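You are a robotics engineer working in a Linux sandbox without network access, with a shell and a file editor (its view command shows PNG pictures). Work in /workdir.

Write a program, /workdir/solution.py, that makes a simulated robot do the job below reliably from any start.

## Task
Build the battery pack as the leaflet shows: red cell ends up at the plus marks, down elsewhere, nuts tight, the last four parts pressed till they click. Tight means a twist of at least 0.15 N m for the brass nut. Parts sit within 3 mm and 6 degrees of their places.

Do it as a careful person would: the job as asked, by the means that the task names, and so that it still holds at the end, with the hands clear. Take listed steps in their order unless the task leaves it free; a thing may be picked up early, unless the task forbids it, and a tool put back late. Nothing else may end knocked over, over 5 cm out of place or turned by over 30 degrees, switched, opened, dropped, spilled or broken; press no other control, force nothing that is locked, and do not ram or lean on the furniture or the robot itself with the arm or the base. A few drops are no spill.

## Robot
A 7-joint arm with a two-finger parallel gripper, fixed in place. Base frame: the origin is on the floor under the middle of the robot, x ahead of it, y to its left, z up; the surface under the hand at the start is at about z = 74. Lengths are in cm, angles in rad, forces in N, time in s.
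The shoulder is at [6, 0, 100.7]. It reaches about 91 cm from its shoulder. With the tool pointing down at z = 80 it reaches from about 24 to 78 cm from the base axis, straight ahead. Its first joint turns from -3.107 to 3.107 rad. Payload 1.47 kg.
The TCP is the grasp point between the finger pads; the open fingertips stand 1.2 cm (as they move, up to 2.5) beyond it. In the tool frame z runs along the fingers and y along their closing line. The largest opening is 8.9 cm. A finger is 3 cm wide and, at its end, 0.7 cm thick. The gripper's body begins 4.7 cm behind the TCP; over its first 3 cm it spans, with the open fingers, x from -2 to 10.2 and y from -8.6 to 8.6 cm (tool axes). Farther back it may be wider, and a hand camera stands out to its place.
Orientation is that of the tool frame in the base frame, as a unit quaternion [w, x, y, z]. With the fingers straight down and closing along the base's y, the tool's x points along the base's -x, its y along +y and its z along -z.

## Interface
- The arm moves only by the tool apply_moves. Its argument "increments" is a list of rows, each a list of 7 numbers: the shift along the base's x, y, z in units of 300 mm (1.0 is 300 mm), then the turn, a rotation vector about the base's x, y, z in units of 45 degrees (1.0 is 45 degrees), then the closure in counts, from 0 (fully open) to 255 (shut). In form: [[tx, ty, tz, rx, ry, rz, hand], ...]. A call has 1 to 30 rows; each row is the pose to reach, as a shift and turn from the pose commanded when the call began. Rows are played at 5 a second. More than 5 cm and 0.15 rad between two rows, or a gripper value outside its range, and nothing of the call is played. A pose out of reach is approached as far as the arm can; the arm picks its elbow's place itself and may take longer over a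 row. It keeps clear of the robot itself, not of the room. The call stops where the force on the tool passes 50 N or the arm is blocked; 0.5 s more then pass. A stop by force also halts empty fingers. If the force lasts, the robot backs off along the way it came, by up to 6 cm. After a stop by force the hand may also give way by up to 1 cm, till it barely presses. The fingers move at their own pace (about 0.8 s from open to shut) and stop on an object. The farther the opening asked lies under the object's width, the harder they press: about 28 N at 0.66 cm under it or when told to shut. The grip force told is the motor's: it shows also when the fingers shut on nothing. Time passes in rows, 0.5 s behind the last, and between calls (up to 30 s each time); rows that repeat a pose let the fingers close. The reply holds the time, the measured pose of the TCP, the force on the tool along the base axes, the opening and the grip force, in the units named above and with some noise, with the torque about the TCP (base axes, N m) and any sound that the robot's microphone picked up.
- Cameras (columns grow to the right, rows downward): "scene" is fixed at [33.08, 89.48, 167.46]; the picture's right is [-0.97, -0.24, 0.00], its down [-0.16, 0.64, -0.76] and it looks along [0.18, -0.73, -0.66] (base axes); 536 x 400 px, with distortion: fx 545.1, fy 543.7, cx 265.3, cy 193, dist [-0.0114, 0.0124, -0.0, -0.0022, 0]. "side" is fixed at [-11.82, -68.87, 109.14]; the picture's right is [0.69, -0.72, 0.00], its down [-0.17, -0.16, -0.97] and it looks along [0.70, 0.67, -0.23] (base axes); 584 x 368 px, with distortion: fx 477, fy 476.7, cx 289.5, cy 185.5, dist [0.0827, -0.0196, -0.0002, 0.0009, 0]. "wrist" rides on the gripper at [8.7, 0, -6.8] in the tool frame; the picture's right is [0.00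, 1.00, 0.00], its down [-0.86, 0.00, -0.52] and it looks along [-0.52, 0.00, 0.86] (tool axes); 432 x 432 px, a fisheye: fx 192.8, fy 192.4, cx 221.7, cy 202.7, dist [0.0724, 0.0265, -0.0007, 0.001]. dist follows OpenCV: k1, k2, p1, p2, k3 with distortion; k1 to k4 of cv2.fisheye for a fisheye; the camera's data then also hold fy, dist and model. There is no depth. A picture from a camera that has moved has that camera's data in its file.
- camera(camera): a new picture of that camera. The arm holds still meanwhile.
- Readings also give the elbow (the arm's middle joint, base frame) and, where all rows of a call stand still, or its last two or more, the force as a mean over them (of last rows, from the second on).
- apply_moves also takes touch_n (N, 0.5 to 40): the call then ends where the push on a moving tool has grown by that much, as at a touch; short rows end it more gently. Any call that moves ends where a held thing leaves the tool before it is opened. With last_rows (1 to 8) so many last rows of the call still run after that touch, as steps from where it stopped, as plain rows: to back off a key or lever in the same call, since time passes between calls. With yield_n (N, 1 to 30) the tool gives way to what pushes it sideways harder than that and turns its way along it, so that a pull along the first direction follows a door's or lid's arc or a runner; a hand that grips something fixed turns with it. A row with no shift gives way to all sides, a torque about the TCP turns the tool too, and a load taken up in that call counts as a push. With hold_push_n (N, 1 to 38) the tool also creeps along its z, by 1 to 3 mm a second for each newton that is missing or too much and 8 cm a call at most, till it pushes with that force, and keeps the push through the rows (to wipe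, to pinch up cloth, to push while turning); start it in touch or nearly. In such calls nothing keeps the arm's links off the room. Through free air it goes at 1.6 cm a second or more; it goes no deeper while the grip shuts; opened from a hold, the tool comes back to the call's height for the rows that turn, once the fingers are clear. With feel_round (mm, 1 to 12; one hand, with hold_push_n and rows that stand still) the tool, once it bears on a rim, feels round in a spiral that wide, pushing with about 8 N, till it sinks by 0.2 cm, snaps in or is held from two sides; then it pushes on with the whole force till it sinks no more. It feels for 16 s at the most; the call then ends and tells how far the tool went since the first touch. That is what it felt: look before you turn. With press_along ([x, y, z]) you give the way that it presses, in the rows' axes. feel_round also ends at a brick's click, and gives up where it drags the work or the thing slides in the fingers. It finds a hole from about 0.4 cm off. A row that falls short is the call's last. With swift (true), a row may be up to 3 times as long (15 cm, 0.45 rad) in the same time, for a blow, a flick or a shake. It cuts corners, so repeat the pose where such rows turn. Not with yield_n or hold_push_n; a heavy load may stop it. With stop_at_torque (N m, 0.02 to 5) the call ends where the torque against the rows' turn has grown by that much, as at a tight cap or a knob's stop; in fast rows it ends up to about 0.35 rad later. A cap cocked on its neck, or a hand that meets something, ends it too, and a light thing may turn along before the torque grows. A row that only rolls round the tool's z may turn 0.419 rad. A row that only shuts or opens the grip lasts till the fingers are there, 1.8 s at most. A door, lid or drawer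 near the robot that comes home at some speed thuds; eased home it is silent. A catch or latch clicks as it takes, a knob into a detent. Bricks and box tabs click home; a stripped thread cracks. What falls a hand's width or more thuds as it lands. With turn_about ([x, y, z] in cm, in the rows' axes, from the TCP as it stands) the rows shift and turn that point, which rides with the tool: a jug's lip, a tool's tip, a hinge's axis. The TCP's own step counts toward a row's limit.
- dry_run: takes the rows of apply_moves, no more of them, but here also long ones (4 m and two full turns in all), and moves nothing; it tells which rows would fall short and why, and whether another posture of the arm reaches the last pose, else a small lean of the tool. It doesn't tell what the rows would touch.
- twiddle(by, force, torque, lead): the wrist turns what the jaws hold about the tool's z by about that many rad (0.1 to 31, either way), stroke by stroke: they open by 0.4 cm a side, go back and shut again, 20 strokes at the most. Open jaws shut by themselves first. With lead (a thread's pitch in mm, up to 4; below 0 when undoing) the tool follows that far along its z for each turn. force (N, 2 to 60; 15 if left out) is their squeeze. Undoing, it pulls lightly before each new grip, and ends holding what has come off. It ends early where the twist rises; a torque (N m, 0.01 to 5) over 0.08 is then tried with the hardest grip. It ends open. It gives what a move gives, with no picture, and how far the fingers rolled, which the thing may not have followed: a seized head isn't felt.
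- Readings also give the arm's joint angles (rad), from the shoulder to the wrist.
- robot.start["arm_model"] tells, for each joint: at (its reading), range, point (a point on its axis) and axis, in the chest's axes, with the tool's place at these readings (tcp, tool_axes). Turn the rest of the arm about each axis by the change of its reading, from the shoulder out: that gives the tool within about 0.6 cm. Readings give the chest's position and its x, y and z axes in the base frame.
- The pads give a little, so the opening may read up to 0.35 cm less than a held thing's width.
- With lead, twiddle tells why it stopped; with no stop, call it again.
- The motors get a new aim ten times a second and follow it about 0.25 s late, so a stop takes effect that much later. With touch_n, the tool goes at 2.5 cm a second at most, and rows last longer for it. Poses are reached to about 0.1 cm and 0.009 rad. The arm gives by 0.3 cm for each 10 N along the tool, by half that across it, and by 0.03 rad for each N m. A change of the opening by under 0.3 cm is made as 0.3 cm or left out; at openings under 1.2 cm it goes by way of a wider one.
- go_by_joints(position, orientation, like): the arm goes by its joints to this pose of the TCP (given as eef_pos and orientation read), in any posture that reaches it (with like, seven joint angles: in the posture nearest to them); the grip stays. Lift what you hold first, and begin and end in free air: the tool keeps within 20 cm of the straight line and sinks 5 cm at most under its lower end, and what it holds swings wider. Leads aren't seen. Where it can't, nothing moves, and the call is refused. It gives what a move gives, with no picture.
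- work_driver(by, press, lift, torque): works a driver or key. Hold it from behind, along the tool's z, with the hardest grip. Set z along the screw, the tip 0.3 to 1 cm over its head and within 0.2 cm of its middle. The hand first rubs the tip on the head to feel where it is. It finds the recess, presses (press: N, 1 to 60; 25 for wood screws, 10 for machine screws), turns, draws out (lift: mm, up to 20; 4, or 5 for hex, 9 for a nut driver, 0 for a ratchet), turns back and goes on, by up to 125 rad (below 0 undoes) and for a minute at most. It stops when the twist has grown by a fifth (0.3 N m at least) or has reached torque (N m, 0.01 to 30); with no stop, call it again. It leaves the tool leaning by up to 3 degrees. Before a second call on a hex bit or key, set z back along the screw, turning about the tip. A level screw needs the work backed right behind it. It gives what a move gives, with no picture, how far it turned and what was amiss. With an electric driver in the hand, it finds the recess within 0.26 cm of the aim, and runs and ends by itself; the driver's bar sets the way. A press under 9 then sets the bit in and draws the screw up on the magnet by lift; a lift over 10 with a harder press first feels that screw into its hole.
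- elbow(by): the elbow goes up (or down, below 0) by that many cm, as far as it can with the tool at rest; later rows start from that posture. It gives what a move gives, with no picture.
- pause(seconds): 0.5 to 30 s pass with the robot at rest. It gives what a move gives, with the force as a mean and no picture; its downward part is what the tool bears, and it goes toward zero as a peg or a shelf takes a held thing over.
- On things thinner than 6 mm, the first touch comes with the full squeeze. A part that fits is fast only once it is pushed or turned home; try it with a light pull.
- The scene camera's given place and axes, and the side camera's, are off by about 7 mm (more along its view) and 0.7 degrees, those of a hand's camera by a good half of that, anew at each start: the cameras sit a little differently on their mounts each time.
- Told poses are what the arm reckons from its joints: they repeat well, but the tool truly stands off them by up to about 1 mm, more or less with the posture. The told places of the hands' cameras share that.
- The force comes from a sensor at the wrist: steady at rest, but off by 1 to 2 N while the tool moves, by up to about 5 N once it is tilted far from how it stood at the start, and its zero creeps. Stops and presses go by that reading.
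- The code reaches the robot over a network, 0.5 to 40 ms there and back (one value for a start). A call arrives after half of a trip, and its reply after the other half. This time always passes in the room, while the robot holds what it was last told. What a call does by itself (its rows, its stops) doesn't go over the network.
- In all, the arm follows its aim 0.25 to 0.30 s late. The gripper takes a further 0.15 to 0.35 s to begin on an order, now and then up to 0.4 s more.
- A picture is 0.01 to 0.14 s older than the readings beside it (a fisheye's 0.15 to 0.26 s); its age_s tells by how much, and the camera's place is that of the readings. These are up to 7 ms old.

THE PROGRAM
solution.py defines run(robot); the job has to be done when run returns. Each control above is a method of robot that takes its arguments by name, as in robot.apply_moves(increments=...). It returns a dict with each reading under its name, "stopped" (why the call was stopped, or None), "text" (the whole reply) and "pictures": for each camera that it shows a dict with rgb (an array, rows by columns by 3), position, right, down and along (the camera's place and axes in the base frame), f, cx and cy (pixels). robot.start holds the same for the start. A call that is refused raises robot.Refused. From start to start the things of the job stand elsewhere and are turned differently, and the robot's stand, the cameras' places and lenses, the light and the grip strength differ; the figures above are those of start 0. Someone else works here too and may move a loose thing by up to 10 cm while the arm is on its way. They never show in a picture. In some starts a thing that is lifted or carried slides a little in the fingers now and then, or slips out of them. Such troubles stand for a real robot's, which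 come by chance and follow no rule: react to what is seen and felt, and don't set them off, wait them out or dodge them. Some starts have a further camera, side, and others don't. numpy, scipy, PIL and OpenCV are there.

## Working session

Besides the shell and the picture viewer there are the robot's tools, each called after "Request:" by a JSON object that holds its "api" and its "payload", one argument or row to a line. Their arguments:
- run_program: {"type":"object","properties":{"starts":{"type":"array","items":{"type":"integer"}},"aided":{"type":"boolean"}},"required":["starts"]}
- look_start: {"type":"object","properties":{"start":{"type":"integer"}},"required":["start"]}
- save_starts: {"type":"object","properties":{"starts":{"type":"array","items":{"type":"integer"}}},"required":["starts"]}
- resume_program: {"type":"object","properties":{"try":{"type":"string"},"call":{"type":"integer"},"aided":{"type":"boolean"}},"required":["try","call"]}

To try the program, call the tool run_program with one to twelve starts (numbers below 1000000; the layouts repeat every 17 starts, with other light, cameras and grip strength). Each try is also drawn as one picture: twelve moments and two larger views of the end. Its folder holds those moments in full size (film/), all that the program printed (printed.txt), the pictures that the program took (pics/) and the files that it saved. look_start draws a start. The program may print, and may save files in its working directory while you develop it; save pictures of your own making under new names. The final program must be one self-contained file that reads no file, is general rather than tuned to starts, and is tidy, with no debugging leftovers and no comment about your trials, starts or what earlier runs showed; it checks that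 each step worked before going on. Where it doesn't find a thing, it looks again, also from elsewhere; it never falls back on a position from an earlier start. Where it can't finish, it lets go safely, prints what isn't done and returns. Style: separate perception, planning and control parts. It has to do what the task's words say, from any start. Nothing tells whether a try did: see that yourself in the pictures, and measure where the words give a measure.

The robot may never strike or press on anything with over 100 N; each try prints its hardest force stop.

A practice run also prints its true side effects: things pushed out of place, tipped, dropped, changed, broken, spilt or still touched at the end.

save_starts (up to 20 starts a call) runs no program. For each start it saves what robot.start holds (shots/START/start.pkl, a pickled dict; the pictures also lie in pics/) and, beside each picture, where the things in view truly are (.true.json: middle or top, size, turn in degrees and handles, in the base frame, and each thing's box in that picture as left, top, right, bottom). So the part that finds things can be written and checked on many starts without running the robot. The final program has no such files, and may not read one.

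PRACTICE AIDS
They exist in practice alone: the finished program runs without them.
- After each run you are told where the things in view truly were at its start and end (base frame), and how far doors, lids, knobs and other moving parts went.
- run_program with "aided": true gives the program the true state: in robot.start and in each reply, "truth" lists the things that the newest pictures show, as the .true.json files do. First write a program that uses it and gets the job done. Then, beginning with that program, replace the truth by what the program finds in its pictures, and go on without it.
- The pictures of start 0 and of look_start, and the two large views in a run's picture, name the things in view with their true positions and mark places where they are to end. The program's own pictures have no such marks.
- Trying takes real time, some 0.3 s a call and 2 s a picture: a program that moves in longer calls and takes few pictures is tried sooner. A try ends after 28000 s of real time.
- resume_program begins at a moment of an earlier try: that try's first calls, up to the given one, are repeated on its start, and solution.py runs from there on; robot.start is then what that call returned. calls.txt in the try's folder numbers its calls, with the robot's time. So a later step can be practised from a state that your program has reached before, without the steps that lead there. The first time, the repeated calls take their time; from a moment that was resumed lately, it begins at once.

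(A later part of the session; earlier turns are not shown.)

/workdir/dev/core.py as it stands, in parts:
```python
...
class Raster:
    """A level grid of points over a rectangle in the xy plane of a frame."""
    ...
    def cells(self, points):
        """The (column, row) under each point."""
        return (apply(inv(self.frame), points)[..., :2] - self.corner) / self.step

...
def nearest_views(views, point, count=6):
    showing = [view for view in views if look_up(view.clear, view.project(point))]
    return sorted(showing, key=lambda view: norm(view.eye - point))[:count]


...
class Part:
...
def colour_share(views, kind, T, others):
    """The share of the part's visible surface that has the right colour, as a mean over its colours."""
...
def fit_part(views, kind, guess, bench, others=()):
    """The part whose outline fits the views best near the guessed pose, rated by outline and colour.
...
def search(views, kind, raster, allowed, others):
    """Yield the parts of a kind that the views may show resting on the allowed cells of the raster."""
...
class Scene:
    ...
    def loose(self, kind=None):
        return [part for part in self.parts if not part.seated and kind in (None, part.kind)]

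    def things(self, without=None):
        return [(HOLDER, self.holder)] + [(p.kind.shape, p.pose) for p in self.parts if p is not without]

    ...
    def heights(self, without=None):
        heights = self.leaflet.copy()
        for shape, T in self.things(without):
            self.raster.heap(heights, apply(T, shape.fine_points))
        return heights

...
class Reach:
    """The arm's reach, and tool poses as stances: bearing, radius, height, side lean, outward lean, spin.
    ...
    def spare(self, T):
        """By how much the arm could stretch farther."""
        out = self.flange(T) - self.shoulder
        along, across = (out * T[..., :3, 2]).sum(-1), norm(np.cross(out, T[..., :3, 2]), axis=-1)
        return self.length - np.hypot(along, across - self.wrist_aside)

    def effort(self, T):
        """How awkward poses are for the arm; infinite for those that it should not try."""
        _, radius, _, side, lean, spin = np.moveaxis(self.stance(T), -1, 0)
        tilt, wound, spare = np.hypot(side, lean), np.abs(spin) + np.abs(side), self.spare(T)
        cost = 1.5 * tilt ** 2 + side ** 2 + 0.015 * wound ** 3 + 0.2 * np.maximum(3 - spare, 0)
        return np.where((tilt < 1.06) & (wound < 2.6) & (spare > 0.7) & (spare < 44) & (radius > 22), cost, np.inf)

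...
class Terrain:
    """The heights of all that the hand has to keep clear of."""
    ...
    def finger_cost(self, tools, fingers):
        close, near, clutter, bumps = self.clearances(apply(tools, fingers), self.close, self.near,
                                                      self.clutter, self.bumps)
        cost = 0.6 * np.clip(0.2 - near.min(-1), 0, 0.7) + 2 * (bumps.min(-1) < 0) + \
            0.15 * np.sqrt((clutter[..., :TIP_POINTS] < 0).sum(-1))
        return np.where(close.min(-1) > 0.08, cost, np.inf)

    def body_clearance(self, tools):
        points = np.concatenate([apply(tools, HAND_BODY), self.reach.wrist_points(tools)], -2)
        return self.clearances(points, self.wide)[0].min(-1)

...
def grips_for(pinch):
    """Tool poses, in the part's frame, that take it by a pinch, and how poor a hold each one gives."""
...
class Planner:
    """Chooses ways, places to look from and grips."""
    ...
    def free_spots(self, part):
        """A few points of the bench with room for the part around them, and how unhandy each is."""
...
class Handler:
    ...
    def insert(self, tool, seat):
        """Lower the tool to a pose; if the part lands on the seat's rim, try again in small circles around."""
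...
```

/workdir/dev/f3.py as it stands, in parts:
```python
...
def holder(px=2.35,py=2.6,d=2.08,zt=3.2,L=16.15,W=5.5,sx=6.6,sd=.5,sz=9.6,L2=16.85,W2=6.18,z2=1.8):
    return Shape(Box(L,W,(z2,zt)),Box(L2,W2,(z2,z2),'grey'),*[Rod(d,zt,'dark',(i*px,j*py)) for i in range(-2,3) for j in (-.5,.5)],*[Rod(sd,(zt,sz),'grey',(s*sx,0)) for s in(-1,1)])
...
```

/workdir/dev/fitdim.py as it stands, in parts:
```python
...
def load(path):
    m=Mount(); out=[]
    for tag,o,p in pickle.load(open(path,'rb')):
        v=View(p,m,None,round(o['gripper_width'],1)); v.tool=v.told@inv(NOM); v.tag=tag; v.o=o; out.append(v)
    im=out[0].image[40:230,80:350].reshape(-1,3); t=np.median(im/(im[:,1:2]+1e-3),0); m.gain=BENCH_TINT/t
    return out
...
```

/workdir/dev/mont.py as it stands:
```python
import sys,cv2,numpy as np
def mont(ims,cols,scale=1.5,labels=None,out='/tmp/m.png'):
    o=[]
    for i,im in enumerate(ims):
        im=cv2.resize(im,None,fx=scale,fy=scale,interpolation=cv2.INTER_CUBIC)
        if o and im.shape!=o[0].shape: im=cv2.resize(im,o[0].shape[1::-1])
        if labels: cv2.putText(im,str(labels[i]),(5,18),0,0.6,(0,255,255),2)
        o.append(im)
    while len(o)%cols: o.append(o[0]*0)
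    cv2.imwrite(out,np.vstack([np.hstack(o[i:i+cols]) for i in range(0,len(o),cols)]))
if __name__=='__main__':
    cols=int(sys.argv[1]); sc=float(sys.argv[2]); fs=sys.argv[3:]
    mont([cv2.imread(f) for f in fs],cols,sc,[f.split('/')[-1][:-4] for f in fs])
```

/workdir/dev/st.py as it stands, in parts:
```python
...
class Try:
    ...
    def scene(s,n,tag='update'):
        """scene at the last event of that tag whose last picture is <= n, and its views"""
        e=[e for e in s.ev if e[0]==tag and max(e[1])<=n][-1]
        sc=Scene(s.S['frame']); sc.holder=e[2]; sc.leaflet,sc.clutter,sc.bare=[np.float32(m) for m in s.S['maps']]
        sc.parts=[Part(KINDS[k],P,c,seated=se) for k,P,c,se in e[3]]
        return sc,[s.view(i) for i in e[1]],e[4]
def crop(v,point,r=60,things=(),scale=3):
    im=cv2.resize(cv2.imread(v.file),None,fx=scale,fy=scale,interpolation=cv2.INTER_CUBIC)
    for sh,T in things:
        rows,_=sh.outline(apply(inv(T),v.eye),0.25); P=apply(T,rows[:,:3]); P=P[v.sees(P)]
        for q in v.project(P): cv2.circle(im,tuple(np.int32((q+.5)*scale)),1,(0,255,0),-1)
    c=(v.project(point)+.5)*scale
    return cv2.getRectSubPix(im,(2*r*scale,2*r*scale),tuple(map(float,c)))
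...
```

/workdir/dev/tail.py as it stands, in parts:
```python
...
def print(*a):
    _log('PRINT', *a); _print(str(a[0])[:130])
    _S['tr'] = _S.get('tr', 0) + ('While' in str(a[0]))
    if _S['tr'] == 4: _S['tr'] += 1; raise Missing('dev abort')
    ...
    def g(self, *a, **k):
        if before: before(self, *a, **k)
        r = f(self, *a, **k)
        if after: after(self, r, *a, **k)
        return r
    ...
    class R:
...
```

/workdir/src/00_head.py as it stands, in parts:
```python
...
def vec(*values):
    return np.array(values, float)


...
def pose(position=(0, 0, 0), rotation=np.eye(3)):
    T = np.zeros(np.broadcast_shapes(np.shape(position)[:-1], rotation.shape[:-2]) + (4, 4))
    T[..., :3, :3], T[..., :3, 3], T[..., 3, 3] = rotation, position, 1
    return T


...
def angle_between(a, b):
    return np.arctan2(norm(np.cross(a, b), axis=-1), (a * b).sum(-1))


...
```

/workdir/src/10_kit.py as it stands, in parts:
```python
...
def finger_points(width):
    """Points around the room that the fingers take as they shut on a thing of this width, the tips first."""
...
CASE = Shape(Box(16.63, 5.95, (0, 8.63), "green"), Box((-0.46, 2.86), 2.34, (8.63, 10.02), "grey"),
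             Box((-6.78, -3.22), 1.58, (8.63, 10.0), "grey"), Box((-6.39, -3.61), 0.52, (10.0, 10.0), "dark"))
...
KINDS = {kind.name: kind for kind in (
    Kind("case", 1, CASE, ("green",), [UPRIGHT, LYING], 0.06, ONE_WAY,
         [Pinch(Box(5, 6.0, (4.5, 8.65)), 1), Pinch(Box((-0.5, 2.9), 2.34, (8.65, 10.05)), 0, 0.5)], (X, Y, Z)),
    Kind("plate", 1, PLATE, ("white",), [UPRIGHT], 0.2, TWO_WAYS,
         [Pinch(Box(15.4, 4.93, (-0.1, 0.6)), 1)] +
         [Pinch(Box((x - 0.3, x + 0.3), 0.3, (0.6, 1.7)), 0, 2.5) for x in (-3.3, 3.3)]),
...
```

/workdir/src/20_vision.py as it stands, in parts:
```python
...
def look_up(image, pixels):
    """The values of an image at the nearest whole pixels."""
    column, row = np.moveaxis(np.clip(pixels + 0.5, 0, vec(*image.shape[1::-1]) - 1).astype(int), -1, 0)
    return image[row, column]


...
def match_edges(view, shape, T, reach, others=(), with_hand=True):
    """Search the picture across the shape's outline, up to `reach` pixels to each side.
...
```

Request:
{"api": "run_program", "payload": {
  "starts": [1,2,3,4,8,9,10,11],
  "aided": true
}}

```text
start 1: the program ran to its end; ended at 1192 s after 591 calls; force stops 0; side effects: none; picture: runs/029_start1/film.png
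truly, at the start (base frame, cm): battery cell middle [38.4, -31.9, 77.2], turned -127.0 degrees; battery cell middle [32.3, -51.7, 77.8], turned 0.0 degrees; battery cell middle [32.3, -56.1, 77.8], turned 0.0 degrees; battery cell middle [36.7, -51.7, 77.8], turned 0.0 degrees; battery cell middle [48.6, -55.3, 77.2], turned -51.0 degrees; battery cell middle [31.7, -69.6, 77.2], turned -123.0 degrees; battery cell middle [36.7, -64.9, 77.8], turned 0.0 degrees; battery cell middle [25.3, -42.4, 77.2], turned 1.0 degrees; battery cell middle [32.3, -60.5, 77.8], turned 0.0 degrees; battery cell middle [45.1, -62.4, 77.2], turned -141.0 degrees; contact plate middle [-13.9, -43.4, 74.8], turned 119.0 degrees; brass nut middle [24.3, -67.1, 74.7], turned -69.0 degrees; brass nut middle [25.6, -58.0, 74.7], turned -32.0 degrees; circuit board middle [-2.7, -69.5, 75.2], turned 169.0 degrees; pack case middle [7.2, -39.3, 77.0], turned 1.0 degrees; blade fuse middle [26.9, -36.3, 74.4], turned -61.0 degrees
truly, at the end (base frame, cm): battery cell middle [17.7, -51.3, 78.5], turned -153.0 degrees; battery cell middle [15.3, -53.9, 78.5], turned 61.0 degrees; battery cell middle [13.0, -53.8, 78.5], turned 55.0 degrees; battery cell middle [15.3, -51.3, 78.5], turned -20.0 degrees; battery cell middle [8.3, -51.3, 78.5], turned -151.0 degrees; battery cell middle [8.3, -53.9, 78.5], turned -78.0 degrees; battery cell middle [10.6, -51.3, 78.5], turned -4.0 degrees; battery cell middle [17.7, -53.9, 78.5], turned -75.0 degrees; battery cell middle [10.6, -53.9, 78.5], turned 70.0 degrees; battery cell middle [13.0, -51.3, 78.5], turned -139.0 degrees; contact plate middle [12.9, -52.5, 82.6], turned -180.0 degrees; brass nut middle [19.6, -52.6, 83.3], turned -174.0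 degrees; brass nut middle [25.6, -58.0, 74.7], turned -32.0 degrees; circuit board middle [-2.7, -69.5, 75.2], turned 169.0 degrees; pack case middle [7.2, -39.3, 77.0], turned 1.0 degrees; blade fuse middle [26.8, -36.0, 74.4], turned -64.0 degrees
While placing the right nut: the nut has moved
While placing the right nut: the fingers met something beside the nut
While placing the right nut: the fingers met something beside the nut
While placing the right nut: the fingers did not close on the nut
Stopped: dev abort. Not done: screwing on the right nut, tightening the nuts, clicking in the circuit board, clicking in the case,

start 2: the program ran to its end; ended at 2260 s after 1122 calls; force stops 0; side effects: none; picture: runs/029_start2/film.png
truly, at the start (base frame, cm): battery cell middle [42.6, 28.1, 77.2], turned -19.0 degrees; battery cell middle [58.6, 13.7, 77.8], turned 95.0 degrees; battery cell middle [63.0, 14.0, 77.8], turned 95.0 degrees; battery cell middle [58.3, 18.1, 77.8], turned 95.0 degrees; battery cell middle [65.6, 26.6, 77.2], turned 83.0 degrees; battery cell middle [71.8, 14.8, 77.8], turned 95.0 degrees; battery cell middle [71.4, 19.2, 77.8], turned 95.0 degrees; battery cell middle [39.5, 20.7, 77.2], turned 18.0 degrees; battery cell middle [67.4, 14.4, 77.8], turned 95.0 degrees; battery cell middle [61.6, 33.1, 77.2], turned -159.0 degrees; contact plate middle [68.9, -30.8, 75.4], turned 21.0 degrees; brass nut middle [67.5, 6.7, 74.7], turned -24.0 degrees; brass nut middle [70.8, 1.9, 74.7], turned 21.0 degrees; circuit board middle [75.9, -17.7, 75.9], turned -114.0 degrees; pack case middle [36.7, -6.8, 77.0], turned 115.0 degrees; blade fuse middle [77.2, -9.1, 74.4], turned -134.0 degrees
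truly, at the end (base frame, cm): battery cell middle [56.3, -1.9, 78.5], turned -56.0 degrees; battery cell middle [58.9, 0.4, 78.5], turned 153.0 degrees; battery cell middle [58.9, 2.7, 78.5], turned 17.0 degrees; battery cell middle [56.3, 0.4, 78.5], turned 79.0 degrees; battery cell middle [56.3, 2.8, 78.5], turned 79.0 degrees; battery cell middle [58.8, -1.9, 78.5], turned 32.0 degrees; battery cell middle [56.3, -4.3, 78.5], turned 77.0 degrees; battery cell middle [58.9, -6.6, 78.5], turned -104.0 degrees; battery cell middle [58.8, -4.3, 78.5], turned -11.0 degrees; battery cell middle [56.3, -6.6, 78.5], turned 107.0 degrees; contact plate middle [57.6, -2.0, 82.6], turned -90.0 degrees; brass nut middle [57.6, 4.7, 83.1], turned -69.0 degrees; brass nut middle [57.6, -8.5, 83.1], turned -16.0 degrees; circuit board middle [57.6, -2.0, 83.3], turned -90.0 degrees; pack case middle [57.6, -1.9, 81.0], turned -90.0 degrees; blade fuse middle [57.6, 3.1, 86.4], turned 90.0 degrees
While placing cell 3 of the back row: the part does not go in
The battery pack is built.

start 3: the program ran to its end; ended at 2020 s after 976 calls; force stops 0; side effects: none; picture: runs/029_start3/film.png
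truly, at the start (base frame, cm): battery cell middle [45.0, 18.7, 77.2], turned -159.0 degrees; battery cell middle [61.7, 12.3, 77.8], turned 90.0 degrees; battery cell middle [66.1, 12.3, 77.8], turned 90.0 degrees; battery cell middle [61.7, 16.7, 77.8], turned 90.0 degrees; battery cell middle [72.2, 26.2, 77.2], turned 175.0 degrees; battery cell middle [80.6, 1.1, 77.2], turned 88.0 degrees; battery cell middle [74.9, 16.7, 77.8], turned 90.0 degrees; battery cell middle [47.8, 1.9, 77.2], turned -165.0 degrees; battery cell middle [70.5, 12.3, 77.8], turned 90.0 degrees; battery cell middle [63.3, 25.7, 77.2], turned 65.0 degrees; contact plate middle [67.4, -36.4, 76.4], turned -68.0 degrees; brass nut middle [75.2, 4.7, 74.7], turned 105.0 degrees; brass nut middle [69.8, 4.3, 74.7], turned 28.0 degrees; circuit board middle [81.5, -39.6, 75.2], turned 176.0 degrees; pack case middle [46.0, -26.7, 77.0], turned -118.0 degrees; blade fuse middle [51.3, -4.0, 74.4], turned -128.0 degrees
truly, at the end (base frame, cm): battery cell middle [61.3, -2.2, 78.5], turned -178.0 degrees; battery cell middle [63.9, -4.6, 78.5], turned 152.0 degrees; battery cell middle [63.9, -11.6, 78.5], turned -11.0 degrees; battery cell middle [61.3, -4.6, 78.5], turned 79.0 degrees; battery cell middle [61.3, -11.6, 78.5], turned 100.0 degrees; battery cell middle [63.9, -6.9, 78.5], turned -2.0 degrees; battery cell middle [61.3, -9.3, 78.5], turned 106.0 degrees; battery cell middle [63.9, -2.2, 78.5], turned 132.0 degrees; battery cell middle [63.9, -9.3, 78.5], turned -11.0 degrees; battery cell middle [61.3, -6.9, 78.5], turned 33.0 degrees; contact plate middle [62.6, -6.9, 82.6], turned -90.0 degrees; brass nut middle [62.6, -13.6, 83.1], turned 13.0 degrees; brass nut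 middle [62.6, -0.4, 83.1], turned 45.0 degrees; circuit board middle [62.6, -6.9, 83.3], turned 90.0 degrees; pack case middle [62.6, -7.0, 81.0], turned -90.0 degrees; blade fuse middle [62.6, -1.9, 86.4], turned 90.0 degrees
While placing the case: the case cannot be gripped
While placing the case: the case cannot be gripped
The battery pack is built.

start 4: the program ran to its end; ended at 1859 s after 867 calls; force stops 0; side effects: none; picture: runs/029_start4/film.png
truly, at the start (base frame, cm): battery cell middle [38.9, 35.4, 77.2], turned 83.0 degrees; battery cell middle [59.0, 30.2, 77.8], turned 90.0 degrees; battery cell middle [63.4, 30.2, 77.8], turned 90.0 degrees; battery cell middle [59.0, 34.6, 77.8], turned 90.0 degrees; battery cell middle [59.4, 43.5, 77.2], turned 53.0 degrees; battery cell middle [72.2, 30.2, 77.8], turned 90.0 degrees; battery cell middle [72.2, 34.6, 77.8], turned 90.0 degrees; battery cell middle [37.4, 19.5, 77.2], turned -90.0 degrees; battery cell middle [67.8, 30.2, 77.8], turned 90.0 degrees; battery cell middle [63.4, 34.6, 77.8], turned 90.0 degrees; contact plate middle [71.6, -0.7, 76.1], turned 172.0 degrees; brass nut middle [70.2, 24.4, 74.7], turned 137.0 degrees; brass nut middle [72.2, 18.7, 74.7], turned 96.0 degrees; circuit board middle [71.5, 17.0, 75.8], turned -1.0 degrees; pack case middle [50.9, -19.2, 77.0], turned 40.0 degrees; blade fuse middle [47.0, 18.9, 74.4], turned -117.0 degrees
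truly, at the end (base frame, cm): battery cell middle [56.3, 13.0, 78.5], turned 69.0 degrees; battery cell middle [58.9, 15.3, 78.5], turned 152.0 degrees; battery cell middle [58.9, 17.7, 78.5], turned -19.0 degrees; battery cell middle [56.3, 15.4, 78.5], turned 71.0 degrees; battery cell middle [56.3, 8.3, 78.5], turned -48.0 degrees; battery cell middle [56.3, 17.7, 78.5], turned 82.0 degrees; battery cell middle [56.3, 10.6, 78.5], turned 94.0 degrees; battery cell middle [58.9, 13.0, 78.5], turned -33.0 degrees; battery cell middle [58.8, 10.6, 78.5], turned 146.0 degrees; battery cell middle [58.9, 8.2, 78.5], turned 138.0 degrees; contact plate middle [57.6, 12.9, 82.6], turned -91.0 degrees; brass nut middle [57.6, 19.6, 83.1], turned 64.0 degrees; brass nut middle [57.6, 6.4, 83.1], turned 91.0 degrees; circuit board middle [57.7, 12.9, 83.3], turned -90.0 degrees; pack case middle [37.7, -25.2, 79.0], turned -113.0 degrees; blade fuse middle [47.0, 18.9, 74.4], turned -117.0 degrees
While placing the case: the case cannot be gripped
While placing the case: the case cannot be gripped
While placing the case: the case cannot be gripped
While placing the case: the case cannot be gripped
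Stopped: dev abort. Not done: clicking in the case, clicking in the cap, clicking in the fuse.

start 8: the program ran to its end; ended at 2173 s after 1114 calls; force stops 0; side effects: none; picture: runs/029_start8/film.png
truly, at the start (base frame, cm): battery cell middle [45.1, 36.2, 77.2], turned -128.0 degrees; battery cell middle [56.7, 32.3, 77.8], turned 90.0 degrees; battery cell middle [61.1, 32.3, 77.8], turned 90.0 degrees; battery cell middle [56.7, 36.7, 77.8], turned 90.0 degrees; battery cell middle [73.1, 43.0, 77.2], turned -19.0 degrees; battery cell middle [67.5, 22.9, 77.2], turned -159.0 degrees; battery cell middle [69.9, 36.7, 77.8], turned 90.0 degrees; battery cell middle [42.3, 28.8, 77.2], turned -137.0 degrees; battery cell middle [65.5, 32.3, 77.8], turned 90.0 degrees; battery cell middle [61.1, 36.7, 77.8], turned 90.0 degrees; contact plate middle [65.3, 7.9, 75.7], turned -90.0 degrees; brass nut middle [72.1, 25.9, 74.7], turned -16.0 degrees; brass nut middle [76.7, 19.1, 74.7], turned 139.0 degrees; circuit board middle [72.8, -1.7, 75.0], turned -93.0 degrees; pack case middle [52.7, -14.2, 79.0], turned -93.0 degrees; blade fuse middle [50.9, 6.3, 74.8], turned -66.0 degrees
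truly, at the end (base frame, cm): battery cell middle [56.3, 13.0, 78.5], turned -140.0 degrees; battery cell middle [58.9, 15.4, 78.5], turned 145.0 degrees; battery cell middle [58.9, 13.0, 78.5], turned 147.0 degrees; battery cell middle [56.3, 15.4, 78.5], turned 71.0 degrees; battery cell middle [56.3, 8.3, 78.5], turned -105.0 degrees; battery cell middle [58.9, 17.7, 78.5], turned 111.0 degrees; battery cell middle [56.3, 10.6, 78.5], turned -161.0 degrees; battery cell middle [58.9, 8.3, 78.5], turned -125.0 degrees; battery cell middle [58.9, 10.6, 78.5], turned 153.0 degrees; battery cell middle [56.3, 17.7, 78.5], turned 105.0 degrees; contact plate middle [57.7, 13.1, 82.6], turned -90.0 degrees; brass nut middle [57.6, 19.6, 83.1], turned 33.0 degrees; brass nut middle [57.6, 6.4, 83.1], turned 171.0 degrees; circuit board middle [57.7, 13.1, 83.3], turned -90.0 degrees; pack case middle [57.6, 13.0, 81.0], turned -90.0 degrees; blade fuse middle [57.6, 18.0, 86.4], turned 90.0 degrees
While placing cell 1 of the back row: the part does not go in
While placing cell 1 of the back row: stopped in row 6: the held thing left the tool; the commanded pose is now the measured one
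While placing cell 4 of the front row: stopped in row 5: the held thing left the tool; the commanded pose is now the measured one
The battery pack is built.

start 9: the program ran to its end; ended at 2093 s after 1010 calls; force stops 0; side effects: none; picture: runs/029_start9/film.png
truly, at the start (base frame, cm): battery cell middle [45.7, 21.5, 77.2], turned -137.0 degrees; battery cell middle [59.6, 13.4, 77.8], turned 83.0 degrees; battery cell middle [71.6, 2.8, 77.2], turned -56.0 degrees; battery cell middle [60.1, 17.8, 77.8], turned 83.0 degrees; battery cell middle [68.8, 16.7, 77.8], turned 83.0 degrees; battery cell middle [72.7, 11.8, 77.8], turned 83.0 degrees; battery cell middle [73.2, 16.2, 77.8], turned 83.0 degrees; battery cell middle [49.1, 12.1, 77.2], turned -106.0 degrees; battery cell middle [68.3, 12.4, 77.8], turned 83.0 degrees; battery cell middle [64.5, 17.3, 77.8], turned 83.0 degrees; contact plate middle [54.6, -29.4, 75.8], turned 73.0 degrees; brass nut middle [66.9, 6.0, 74.7], turned 23.0 degrees; brass nut middle [76.6, 1.3, 74.7], turned 78.0 degrees; circuit board middle [64.9, -41.1, 76.2], turned -129.0 degrees; pack case middle [46.9, -7.6, 77.0], turned 112.0 degrees; blade fuse middle [80.2, -24.8, 74.4], turned -140.0 degrees
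truly, at the end (base frame, cm): battery cell middle [61.3, -11.6, 78.5], turned 132.0 degrees; battery cell middle [64.0, -9.3, 78.5], turned 23.0 degrees; battery cell middle [63.9, -2.3, 78.5], turned -118.0 degrees; battery cell middle [61.3, -4.6, 78.5], turned 63.0 degrees; battery cell middle [61.3, -7.0, 78.5], turned 65.0 degrees; battery cell middle [63.9, -6.9, 78.5], turned 26.0 degrees; battery cell middle [61.3, -9.3, 78.5], turned 63.0 degrees; battery cell middle [64.0, -11.6, 78.5], turned -62.0 degrees; battery cell middle [63.9, -4.6, 78.5], turned 28.0 degrees; battery cell middle [61.3, -2.2, 78.5], turned 100.0 degrees; contact plate middle [62.7, -6.9, 82.6], turned 90.0 degrees; brass nut middle [62.6, -0.3, 83.1], turned -149.0 degrees; brass nut middle [62.6, -13.5, 83.1], turned 59.0 degrees; circuit board middle [62.7, -6.9, 83.3], turned -90.0 degrees; pack case middle [62.6, -6.9, 81.0], turned -90.0 degrees; blade fuse middle [62.6, -2.0, 86.4], turned 90.0 degrees
The battery pack is built.

start 10: the program ran to its end; ended at 2137 s after 1021 calls; force stops 0; side effects: none; picture: runs/029_start10/film.png
truly, at the start (base frame, cm): battery cell middle [46.5, 39.3, 77.2], turned -118.0 degrees; battery cell middle [56.4, 23.9, 77.8], turned 90.0 degrees; battery cell middle [60.8, 23.9, 77.8], turned 90.0 degrees; battery cell middle [56.4, 28.3, 77.8], turned 90.0 degrees; battery cell middle [65.2, 28.3, 77.8], turned 90.0 degrees; battery cell middle [76.1, 35.3, 77.2], turned -117.0 degrees; battery cell middle [69.6, 28.3, 77.8], turned 90.0 degrees; battery cell middle [52.0, 24.0, 77.8], turned 90.0 degrees; battery cell middle [65.2, 23.9, 77.8], turned 90.0 degrees; battery cell middle [65.9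, 35.6, 77.2], turned -22.0 degrees; contact plate middle [61.0, -14.7, 76.4], turned 93.0 degrees; brass nut middle [77.7, 9.0, 74.7], turned 174.0 degrees; brass nut middle [66.7, 17.7, 74.7], turned 73.0 degrees; circuit board middle [68.3, -6.4, 75.2], turned 109.0 degrees; pack case middle [42.6, -3.8, 77.0], turned -77.0 degrees; blade fuse middle [76.6, 28.7, 74.4], turned -3.0 degrees
truly, at the end (base frame, cm): battery cell middle [56.2, 3.4, 78.5], turned 131.0 degrees; battery cell middle [58.9, 10.4, 78.5], turned 159.0 degrees; battery cell middle [58.8, 12.8, 78.5], turned -6.0 degrees; battery cell middle [56.2, 10.4, 78.5], turned 77.0 degrees; battery cell middle [58.8, 3.4, 78.5], turned 145.0 degrees; battery cell middle [56.2, 8.1, 78.5], turned -119.0 degrees; battery cell middle [56.2, 5.7, 78.5], turned 74.0 degrees; battery cell middle [58.8, 8.1, 78.5], turned 158.0 degrees; battery cell middle [58.8, 5.7, 78.5], turned 146.0 degrees; battery cell middle [56.2, 12.7, 78.5], turned -41.0 degrees; contact plate middle [57.6, 8.1, 82.6], turned -90.0 degrees; brass nut middle [57.6, 1.5, 83.1], turned -131.0 degrees; brass nut middle [57.6, 14.7, 83.1], turned 43.0 degrees; circuit board middle [57.6, 8.1, 83.3], turned -90.0 degrees; pack case middle [57.6, 8.1, 81.0], turned -90.0 degrees; blade fuse middle [57.6, 13.1, 86.4], turned 90.0 degrees
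While placing the contact plate: the plate has moved
While placing the contact plate: the fingers did not close on the plate
The battery pack is built.

start 11: the program ran to its end; ended at 2092 s after 991 calls; force stops 0; side effects: none; picture: runs/029_start11/film.png
truly, at the start (base frame, cm): battery cell middle [44.5, 12.1, 77.2], turned -24.0 degrees; battery cell middle [56.7, 12.3, 77.8], turned 90.0 degrees; battery cell middle [61.1, 12.3, 77.8], turned 90.0 degrees; battery cell middle [56.7, 16.7, 77.8], turned 90.0 degrees; battery cell middle [55.0, 25.3, 77.2], turned -46.0 degrees; battery cell middle [78.9, -1.9, 77.2], turned -14.0 degrees; battery cell middle [69.9, 16.7, 77.8], turned 90.0 degrees; battery cell middle [44.9, 4.2, 77.2], turned -45.0 degrees; battery cell middle [65.5, 12.3, 77.8], turned 90.0 degrees; battery cell middle [59.4, 26.7, 77.2], turned -163.0 degrees; contact plate middle [63.8, -37.2, 76.2], turned 47.0 degrees; brass nut middle [70.9, 6.3, 74.7], turned -40.0 degrees; brass nut middle [64.3, 0.8, 74.7], turned -154.0 degrees; circuit board middle [73.1, -15.8, 74.6], turned -10.0 degrees; pack case middle [43.2, -25.0, 77.0], turned -137.0 degrees; blade fuse middle [68.3, 24.7, 74.4], turned -172.0 degrees
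truly, at the end (base frame, cm): battery cell middle [56.3, -2.3, 78.5], turned -23.0 degrees; battery cell middle [58.9, -4.6, 78.5], turned 31.0 degrees; battery cell middle [58.9, -7.0, 78.5], turned -11.0 degrees; battery cell middle [56.3, -4.6, 78.5], turned 47.0 degrees; battery cell middle [56.3, -7.0, 78.5], turned -111.0 degrees; battery cell middle [58.9, -11.7, 78.5], turned 26.0 degrees; battery cell middle [56.3, -9.3, 78.5], turned 63.0 degrees; battery cell middle [58.9, -2.3, 78.5], turned -122.0 degrees; battery cell middle [58.9, -9.3, 78.5], turned -11.0 degrees; battery cell middle [56.3, -11.7, 78.5], turned 115.0 degrees; contact plate middle [57.6, -7.0, 82.6], turned 90.0 degrees; brass nut middle [57.6, -13.6, 83.1], turned -10.0 degrees; brass nut middle [57.6, -0.4, 83.1], turned -121.0 degrees; circuit board middle [57.6, -7.0, 83.3], turned -90.0 degrees; pack case middle [41.6, -34.1, 77.0], turned -135.0 degrees; blade fuse middle [68.3, 24.7, 74.4], turned -172.0 degrees
Stopped: the case could not be placed. Not done: clicking in the case, clicking in the cap, clicking in the fuse.
```

```bash
cd /workdir
cat > dev/lg.sh <<'E'
#!/bin/sh
# lg.sh try from-pattern [n] : log lines from the pattern on
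awk -v p="$2" '$0~p{f=1} f' /workdir/runs/$1/log.txt | grep -v "in probes 1 " | sed 's/ real [0-9]*//; s/  */ /g; s/\[ /[/g' | cut -c1-150 | head -${3:-30}
E
chmod +x dev/lg.sh; head -1 runs/029_start1/log.txt; dev/lg.sh 029_start1 "seen nut" 24; echo; dev/lg.sh 029_start4 "seen case" 16; echo; dev/lg.sh 029_start11 "seen case" 12; echo;  dev/lg.sh 029_start3 "seen case" 16; grep -h "screw 12.0\|screw 25" runs/029_start{2,9}/log.txt
```

```text
  73 #20 survey case83 plat99 boar90 cap97 fuse53 cell90 cell89 cell88 cell86 cell82 cell80 cell80 cell78 cell75 cell74 nut89 nut65 holder [ 12.88 -52.58  74.04] real 192
 802 #111 seen nut [24.19 -67.17 74.79] t0 err[-0.11 -0.07 0.09] dt0 s0.94
 802 #111 transfer nut c0.3 w2.2 tilt 7/7 to [19.46 -52.58 83.79]
 846 #116 seen nut [19.44 -52.58 83.7 ] t0 err[-0.16 0.02 0. ] dt0 s0.74
 918 #117 screw 27.2 0.05 (15.01, False) [(167.0, 83.5)]
 971 #118 screw 12.2 0.05 (12.217, False) [(-174.0, 83.3)]
 985 #121 seen nut [19.47 -52.59 83.31] t0 err[-0.13 0.01 0.01] dt0 s0.76
1000 #124 seen nut [26.61 -36.75 75.12] t90 err[7.01 15.85 -8.18] dt90 s0.49
1000 #124 transfer nut c3.4 w2.2 tilt 30/60 to [6.27 -52.54 83.79]
1020 #125 PRINT While placing the right nut: the nut has moved
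1046 #131 seen nut [25.99 -36.39 74.57] t91 err[6.39 16.21 -8.73] dt91 s0.54
1046 #131 transfer nut c5.0 w2.2 tilt 53/38 to [6.27 -52.54 83.79]
1068 #132 PRINT While placing the right nut: the fingers met something beside the nut
1096 #138 seen nut [26.25 -36.8 74.58] t81 err[6.65 15.8 -8.72] dt81 s0.60
1096 #138 STAGE nut c4.2 w2.2 tilt 9/8 to [37.5 -38.82 75.12]
1137 #139 PRINT While placing the right nut: the fingers met something beside the nut
1151 #142 seen nut [26.28 -36.84 74.56] t81 err[6.68 15.76 -8.74] dt81 s0.56
1164 #145 seen nut [26.02 -36.32 74.68] t80 err[6.42 16.28 -8.62] dt80 s0.61
1164 #145 transfer nut c6.7 w2.2 tilt 35/45 to [6.27 -52.54 83.79]
1190 #146 PRINT While placing the right nut: the fingers did not close on the nut
1190 #146 PRINT Stopped: dev abort. Not done: screwing on the right nut, tightening the nuts, clicking in the circuit board, clicking in the case, cli
1192 #146 END

1613 #168 seen case [50.87 -19.26 76.98] t90 err[-0.03 -0.06 -0.02] dt0 s0.81
1613 #168 STAGE case c2.6 w3.4 tilt 0/0 to [40.39 -41.3 77. ]
1670 #173 seen case [35.77 -39.36 76.98] t90 err[-0.03 -0.06 -0.02] dt0 s0.85
1684 #176 seen case [35.79 -39.33 76.98] t90 err[-0.01 -0.03 -0.02] dt0 s0.80
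1684 #176 STAGE case c3.8 w3.4 tilt 45/45 to [37.61 -25.24 74.02]
1738 #181 seen case [37.64 -25.24 77.59] t180 err[-0.06 -0.04 -1.41] dt180 s0.71
1751 #184 seen case [37.64 -25.24 77.58] t180 err[-0.06 -0.04 -1.42] dt180 s0.71
1751 #184 PRINT While placing the case: the case cannot be gripped
1770 #187 seen case [37.64 -25.26 77.59] t180 err[-0.06 -0.06 -1.41] dt180 s0.73
1783 #190 seen case [37.66 -25.23 77.6 ] t180 err[-0.04 -0.03 -1.4 ] dt180 s0.70
1783 #190 PRINT While placing the case: the case cannot be gripped
1802 #193 seen case [37.65 -25.23 77.58] t180 err[-0.05 -0.03 -1.42] dt180 s0.71
1817 #196 seen case [37.65 -25.24 77.58] t180 err[-0.05 -0.04 -1.42] dt180 s0.71
1817 #196 PRINT While placing the case: the case cannot be gripped
1836 #199 seen case [37.64 -25.23 77.58] t180 err[-0.06 -0.03 -1.42] dt180 s0.70
1849 #202 seen case [37.64 -25.24 77.58] t180 err[-0.06 -0.04 -1.42] dt180 s0.69

1512 #154 seen case [43.19 -25. 76.9 ] t90 err[-0.01 -0. -0.1 ] dt0 s0.83
1512 #154 STAGE case c1.9 w3.4 tilt 0/0 to [45.11 -37.64 76.9 ]
1566 #159 seen case [41.57 -34.08 76.9 ] t90 err[-0.03 0.02 -0.1 ] dt0 s0.91
1581 #162 seen case [41.56 -34.08 76.9 ] t90 err[-0.04 0.02 -0.1 ] dt0 s0.91
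1581 #162 STAGE case c1.9 w3.4 tilt 0/0 to [45.11 -37.64 76.9 ]
1631 #167 seen case [41.61 -34.13 76.9 ] t90 err[0.01 -0.03 -0.1 ] dt0 s0.93
1645 #170 seen case [41.61 -34.14 76.9 ] t90 err[0.01 -0.04 -0.1 ] dt-0 s0.93
1645 #170 STAGE case c1.9 w3.4 tilt 0/0 to [45.11 -37.64 76.9 ]
1696 #175 seen case [41.62 -34.05 76.9 ] t90 err[0.02 0.05 -0.1 ] dt-0 s0.94
1710 #178 seen case [41.62 -34.07 76.9 ] t90 err[0.02 0.03 -0.1 ] dt0 s0.94
1710 #178 STAGE case c1.9 w3.4 tilt 0/0 to [45.11 -37.64 76.9 ]
1760 #183 seen case [41.55 -34.12 76.9 ] t90 err[0.05 -0.02 -0.1 ] dt0 s0.89

1527 #154 seen case [45.98 -26.69 77.04] t90 err[-0.02 0.01 0.04] dt0 s0.84
1527 #154 STAGE case c3.3 w3.4 tilt 53/38 to [45.65 -30.4 74.07]
1580 #159 seen case [45.81 -30.11 77.63] t180 err[0.01 -0.01 -1.37] dt180 s0.66
1594 #162 seen case [45.82 -30.1 77.61] t180 err[0.02 0. -1.39] dt180 s0.69
1594 #162 PRINT While placing the case: the case cannot be gripped
1613 #165 seen case [45.82 -30.09 77.61] t180 err[0.02 0.01 -1.39] dt180 s0.68
1626 #168 seen case [45.81 -30.1 77.61] t180 err[0.01 0. -1.39] dt180 s0.69
1626 #168 PRINT While placing the case: the case cannot be gripped
1644 #171 seen case [45.81 -30.1 77.61] t180 err[0.01 0. -1.39] dt180 s0.69
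1658 #174 seen case [45.8 -30.08 79.07] t0 err[0. 0.02 0.07] dt0 s0.70
1658 #174 transfer case c0.4 w6.0 tilt 0/0 to [62.6 -6.99 76.13]
1710 #179 seen case [62.62 -6.96 81.06] t0 err[0.02 0.04 -0.04] dt0 s0.68
1727 #179 EVENT snap None [62.61 -7.33 88.46] [-2.2 -2.5 28. ] 0.0
1730 #179 press True
1746 #182 seen case [62.62 -7.01 80.96] t0 err[0.02 -0.01 -0.04] dt0 s0.65
1761 #185 seen cap [84.97 -28.47 74.87] t0 s0.98
1406 #144   screw 25.0 0.05 (8.43, True) [(-15.0, 83.1)]
1460 #145   screw 25.0 0.05 (8.482, True) [(3.0, 83.2)]
1500 #146   screw 12.0 0.23 (3.019, True) [(-67.0, 83.1)]
1521 #147   screw 12.0 0.23 (0.017, True) [(-15.0, 83.1)]
1542 #148   screw 12.0 0.23 (0.017, True) [(-69.0, 83.1)]
1578 #149   screw 12.0 0.23 (3.526, True) [(-16.0, 83.1)]
1287 #135   screw 25.0 0.05 (8.517, True) [(60.0, 83.1)]
1339 #136   screw 25.0 0.05 (7.208, True) [(16.0, 83.2)]
1368 #137   screw 12.0 0.23 (2.897, True) [(-148.0, 83.1)]
1397 #138   screw 12.0 0.23 (0.332, True) [(59.0, 83.1)]
1417 #139   screw 12.0 0.23 (0.017, True) [(-150.0, 83.1)]
1439 #140   screw 12.0 0.23 (0.244, True) [(59.0, 83.1)]
```

```bash
cd /workdir && cat > /tmp/a.py <<'E'
import sys; sys.path.insert(0,'/workdir/dev')
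from st import *
ims=[]
t=Try('029_start3'); sc,V,x=t.scene(174,'after'); p=[p for p in sc.loose(KINDS['case'])][0]
for v in V:
    ims.append(crop(v,p.middle+Z*3,100,[(CASE,p.pose)],2))
    e=match_edges(v,CASE,p.pose,2,sc.things(p)); h=(e.weights>0)*np.exp(-(e.misses/1.3)**4)
    print([(i,(e.owners==i).sum(),round(h[e.owners==i].mean(),2)) for i in np.unique(e.owners)])
print(colour_share(V,p.kind,p.pose,sc.things(p)))
t=Try('029_start1'); sc,V,x=t.scene(20,'after')
print([(p.kind.name,p.middle,p.score,p.pose[2,2]) for p in sc.parts if p.kind.name in('nut','fuse')])
for v in nearest_views(V,vec(25.6,-58,74.7),3): ims.append(crop(v,vec(25.6,-58,74.7),50,[],4))
print(fit_part(V,KINDS['nut'],pose((25.5,-58,74.8)),sc.bench,sc.things()))
mont(ims,3,1)
t=Try('029_start11'); sc,V,x=t.scene(162,'after'); R=Reach(pickle.load(open('/workdir/shots/11/start.pkl','rb'))); P=Planner(sc,R); p=sc.loose(KINDS['case'])[0]
print(P.free_spots(p), p.pose, R.shoulder)
ter=Terrain(sc,R,p); g,c=grips_for(p.kind.pinches[1]); T=p.pose@g; tilt=np.degrees(np.arccos(-T[:,2,2])); t2=np.degrees(np.arccos(-g[:,2,2].clip(-1,1))); ok=(tilt<60.7)&(t2<57)
print(ok.sum(), np.isfinite(R.effort(T[ok])).sum(), R.spare(T[ok]).min(), (ter.body_clearance(T[ok])>.7).sum(), np.isfinite(ter.finger_cost(T[ok],finger_points(3.4))).sum())
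E
OMP_NUM_THREADS=1 python /tmp/a.py | cut -c1-600 | sed 's/Kind(.*flips=())//'
```

```text
[(np.int64(0), np.int64(246), np.float64(0.9)), (np.int64(1), np.int64(60), np.float64(0.94)), (np.int64(2), np.int64(21), np.float64(0.98)), (np.int64(3), np.int64(5), np.float64(0.42))]
[(np.int64(0), np.int64(239), np.float64(0.84)), (np.int64(1), np.int64(54), np.float64(0.97)), (np.int64(2), np.int64(30), np.float64(1.0)), (np.int64(3), np.int64(16), np.float64(1.0))]
[(np.int64(0), np.int64(235), np.float64(0.92)), (np.int64(1), np.int64(60), np.float64(0.99)), (np.int64(2), np.int64(36), np.float64(0.99)), (np.int64(3), np.int64(28), np.float64(0.93))]
0.5690819374107259
[('fuse', array([ 25.15, -57.77,  74.37]), np.float64(0.5290757091587354), np.float64(0.5550047577105239)), ('nut', array([ 24.12, -67.11,  74.78]), 0.8902641920952874, np.float64(0.9999999999999998)), ('nut', array([ 25.93, -36.36,  74.49]), 0.6452611687832314, np.float64(-0.06727483414834884))]
Part(kind=Kind(name='nut', count=2, shape=<core.Shape object at 0x7fca7f331130>, colours=('yellow',), rests=[array([[1., 0., 0.],
       [0., 1., 0.],
       [0., 0., 1.]]), array([[ 0.,  0.,  1.],
       [ 0.,  1.,  0.],
       [-1.,  0.,  0.]])], wobble=0.04, twins=array([[[ 1.  ,  0.  ,  0.  ,  0.  ],
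        [ 0.  ,  1.  ,  0.  ,  0.  ],
        [ 0.  ,  0.  ,  1.  ,  0.  ],
        [ 0.  ,  0.  ,  0.  ,  1.  ]],

       [[ 0.97, -0.26,  0.  ,  0.  ],
        [ 0.26,  0.97,  0.  ,  0.  ],
        [ 0.  ,  0.  ,  1.  ,  0.  ],
        [ 0.  ,  0.  ,  0.  ,  1.  ]],

       [[ 0.87, -0.5 ,  0.  ,  0.  ],
        [ 0.5 ,  0.87,  0.  ,  0.  ],
        [ 0.  ,  0.  ,  1.  ,  0.  ],
        [ 0.  ,  0.  ,  0.  ,  1.  ]],

       [[ 0.71, -0.71,  0.  ,  0.  ],
        [ 0.71,  0.71,  0.  ,  0.  ],
        [ 0.  ,  0.  ,  1.  ,  0.  ],
        [ 0.  ,  0.  ,  0.  ,  1.  ]],

       [[ 0.5 , -0.87,  0.  ,  0.  ],
        [ 0.87,  0.5 ,  0.  ,  0.  ],
        [ 0.  ,  0.  ,  1.  ,  0.  ],
        [ 0.  ,  0.  ,  0.  ,  1.  ]],

       [[ 0.26, -0.97,  0.  ,  0.  ],
        [ 0.97,  0.26,  0.  ,  0.  ],
        [ 0.  ,  0.  ,  1.  ,  0.  ],
        [ 0.  ,  0.  ,  0.  ,  1.  ]],

       [[ 0.  , -1.  ,  0.  ,  0.  ],
        [ 1.  ,  0.  ,  0.  ,  0.  ],
        [ 0.  ,  0.  ,  1.  ,  0.  ],
        [ 0.  ,  0.  ,  0.  ,  1.  ]],

       [[-0.26, -0.97,  0.  ,  0.  ],
        [ 0.97, -0.26,  0.  ,  0.  ],
        [ 0.  ,  0.  ,  1.  ,  0.  ],
        [ 0.  ,  0.  ,  0.  ,  1.  ]],

       [[-0.5 , -0.87,  0.  ,  0.  ],
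        [ 0.87, -0.5 ,  0.  ,  0.  ],
        [ 0.  ,  0.  ,  1.  ,  0.  ],
        [ 0.  ,  0.  ,  0.  ,  1.  ]],

       [[-0.71, -0.71,  0.  ,  0.  ],
        [ 0.71, -0.71,  0.  ,  0.  ],
        [ 0.  ,  0.  ,  1.  ,  0.  ],
        [ 0.  ,  0.  ,  0.  ,  1.  ]],

       [[-0.87, -0.5 ,  0.  ,  0.  ],
        [ 0.5 , -0.87,  0.  ,  0.  ],
        [ 0.  ,  0.  ,  1.  ,  0.  ],
        [ 0.  ,  0.  ,  0.  ,  1.  ]],

       [[-0.97, -0.26,  0.  ,  0.  ],
        [ 0.26, -0.97,  0.  ,  0.  ],
        [ 0.  ,  0.  ,  1.  ,  0.  ],
        [ 0.  ,  0.  ,  0.  ,  1.  ]],

       [[-1.  , -0.  ,  0.  ,  0.  ],
        [ 0.  , -1.  ,  0.  ,  0.  ],
        [ 0.  ,  0.  ,  1.  ,  0.  ],
        [ 0.  ,  0.  ,  0.  ,  1.  ]],

       [[-0.97,  0.26,  0.  ,  0.  ],
        [-0.26, -0.97,  0.  ,  0.  ],
        [ 0.  ,  0.  ,  1.  ,  0.  ],
        [ 0.  ,  0.  ,  0.  ,  1.  ]],

       [[-0.87,  0.5 ,  0.  ,  0.  ],
        [-0.5 , -0.87,  0.  ,  0.  ],
        [ 0.  ,  0.  ,  1.  ,  0.  ],
        [ 0.  ,  0.  ,  0.  ,  1.  ]],

       [[-0.71,  0.71,  0.  ,  0.  ],
        [-0.71, -0.71,  0.  ,  0.  ],
        [ 0.  ,  0.  ,  1.  ,  0.  ],
        [ 0.  ,  0.  ,  0.  ,  1.  ]],

       [[-0.5 ,  0.87,  0.  ,  0.  ],
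        [-0.87, -0.5 ,  0.  ,  0.  ],
        [ 0.  ,  0.  ,  1.  ,  0.  ],
        [ 0.  ,  0.  ,  0.  ,  1.  ]],

       [[-0.26,  0.97,  0.  ,  0.  ],
        [-0.97, -0.26,  0.  ,  0.  ],
        [ 0.  ,  0.  ,  1.  ,  0.  ],
        [ 0.  ,  0.  ,  0.  ,  1.  ]],

       [[-0.  ,  1.  ,  0.  ,  0.  ],
        [-1.  , -0.  ,  0.  ,  0.  ],
        [ 0.  ,  0.  ,  1.  ,  0.  ],
        [ 0.  ,  0.  ,  0.  ,  1.  ]],

       [[ 0.26,  0.97,  0.  ,  0.  ],
        [-0.97,  0.26,  0.  ,  0.  ],
        [ 0.  ,  0.  ,  1.  ,  0.  ],
        [ 0.  ,  0.  ,  0.  ,  1.  ]],

       [[ 0.5 ,  0.87,  0.  ,  0.  ],
        [-0.87,  0.5 ,  0.  ,  0.  ],
        [ 0.  ,  0.  ,  1.  ,  0.  ],
        [ 0.  ,  0.  ,  0.  ,  1.  ]],

       [[ 0.71,  0.71,  0.  ,  0.  ],
        [-0.71,  0.71,  0.  ,  0.  ],
        [ 0.  ,  0.  ,  1.  ,  0.  ],
        [ 0.  ,  0.  ,  0.  ,  1.  ]],

       [[ 0.87,  0.5 ,  0.  ,  0.  ],
        [-0.5 ,  0.87,  0.  ,  0.  ],
        [ 0.  ,  0.  ,  1.  ,  0.  ],
        [ 0.  ,  0.  ,  0.  ,  1.  ]],

       [[ 0.97,  0.26,  0.  ,  0.  ],
        [-0.26,  0.97,  0.  ,  0.  ],
        [ 0.  ,  0.  ,  1.  ,  0.  ],
        [ 0.  ,  0.  ,  0.  ,  1.  ]]]), pinches=[Pinch(box=<core.Box object at 0x7fca7f341b70>, axis=1, cost=0.0)], flips=()), pose=array([[  1.  ,   0.  ,  -0.  ,  25.4 ],
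       [ -0.  ,   1.  ,   0.  , -57.95],
       [  0.  ,  -0.  ,   1.  ,  74.79],
       [  0.  ,   0.  ,   0.  ,   1.  ]]), score=0.882717376725202, evidence=99, seated=False, failures=0)
[(array([ 42.05, -34.6 ,  73.93]), np.float64(0.016001216141266816)), (array([ 34.86, -41.61,  73.93]), np.float64(0.06522023837040436)), (array([ 35.08, -51.61,  73.93]), np.float64(0.279269262921225))] [[ -0.7   -0.    -0.71  45.13]
 [ -0.71   0.     0.7  -37.59]
 [  0.     1.    -0.    76.9 ]
 [  0.     0.     0.     1.  ]] [  6.01   0.   100.7 ]
2906 1453 37.88282966356399 96 2476
```

View /tmp/m.png

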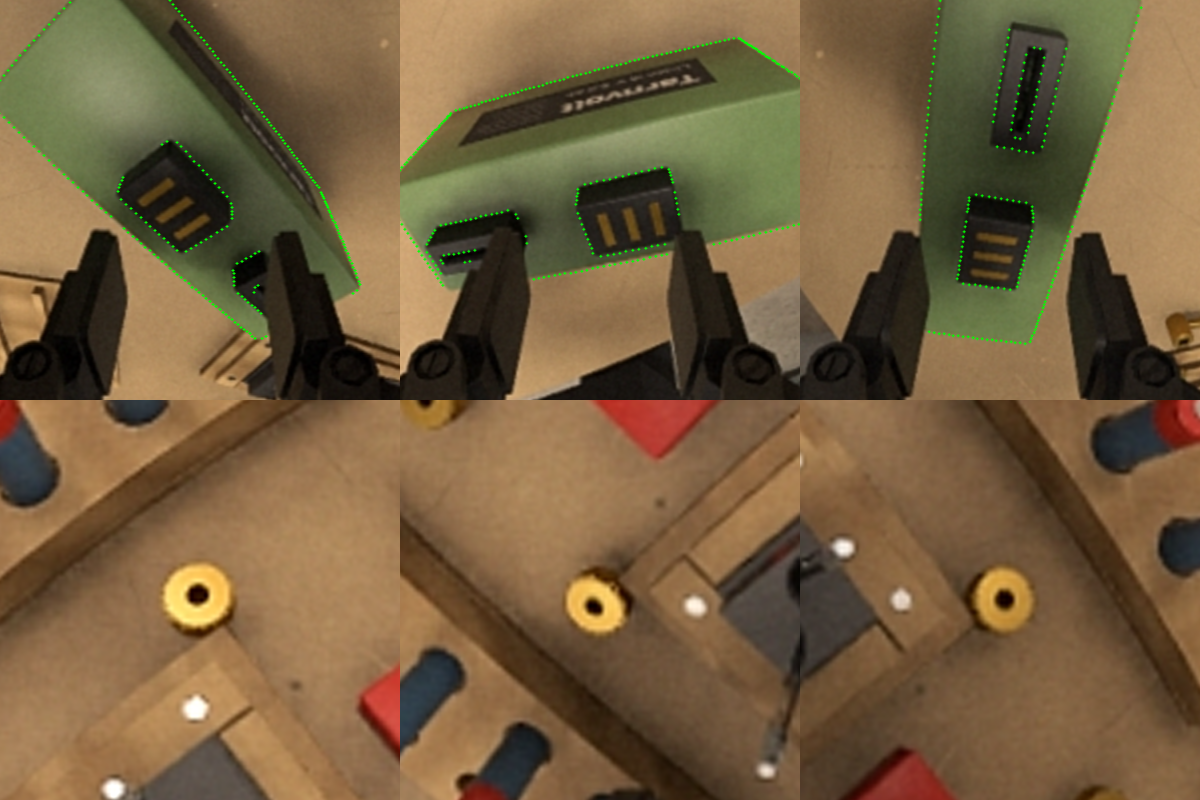

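```bash
cd /workdir && cat >> dev/st.py <<'E'
def mapim(sc):
    h=sc.heights(); im=np.dstack([np.clip(sc.bare*120,0,255),np.clip(sc.clutter*80,0,255),np.clip((h>0)*70+h*7,0,255)]).astype(np.uint8); return im[::-1].copy()
def reach_of(n): return Reach(pickle.load(open(f'/workdir/shots/{n%17}/start.pkl','rb')))
Part.__repr__=lambda p:'%s%s t%.0f s%.2f'%(p.kind.name,p.middle,np.degrees(angle_between(p.pose[:3,2],Z)),p.score)
E
cat > /tmp/a.py <<'E'
import sys; sys.path.insert(0,'/workdir/dev')
from st import *
mont([mapim(Try('029_start%d'%s).scene(20,'after')[0]) for s in (11,1,3,4,9,10)],3,.72,[11,1,3,4,9,10])
t=Try('029_start1'); sc,V,x=t.scene(20)
for k in ('fuse','nut'):
    raster = Raster(pose((*x[0][:2], sc.bench), sc.holder[:3, :3]), (-42, 42), (-42, 42), 0.4)
    print(list(search(V,KINDS[k],raster,look_up(sc.leaflet, sc.raster.cells(raster.points)) < 1.5,sc.things())))
E
OMP_NUM_THREADS=1 python /tmp/a.py
```

```text
[fuse[ 23.63 -67.47  75.24] t92 s0.36, fuse[ 26.36 -37.66  74.99] t83 s0.37, fuse[ 25.38 -57.36  74.73] t93 s0.34, fuse[ 11.15 -42.5   75.27] t57 s0.24, fuse[ 25.96 -36.96  75.69] t170 s0.45, fuse[ 25.15 -57.77  74.37] t56 s0.53, fuse[ 23.57 -66.71  75.28] t20 s0.17, fuse[ 11.93 -42.29  74.58] t28 s0.34]
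[nut[ 24.12 -67.11  74.78] t0 s0.89, nut[ 25.42 -57.97  74.78] t0 s0.88, nut[ 26.22 -36.67  74.79] t0 s0.39, nut[ 26.16 -36.53  74.79] t0 s0.38, nut[ 14.57 -41.84  74.79] t0 s0.28, nut[ 11.41 -41.88  74.79] t0 s0.27, nut[ 24.03 -66.99  75.11] t90 s0.76, nut[ 25.36 -57.92  75.11] t90 s0.70, nut[ 26.17 -36.88  74.54] t88 s0.60, nut[ 25.92 -36.36  74.49] t94 s0.65, nut[ 11.66 -42.21  75.12] t90 s0.25, nut[ 11.8  -42.17  75.19] t87 s0.25]
```

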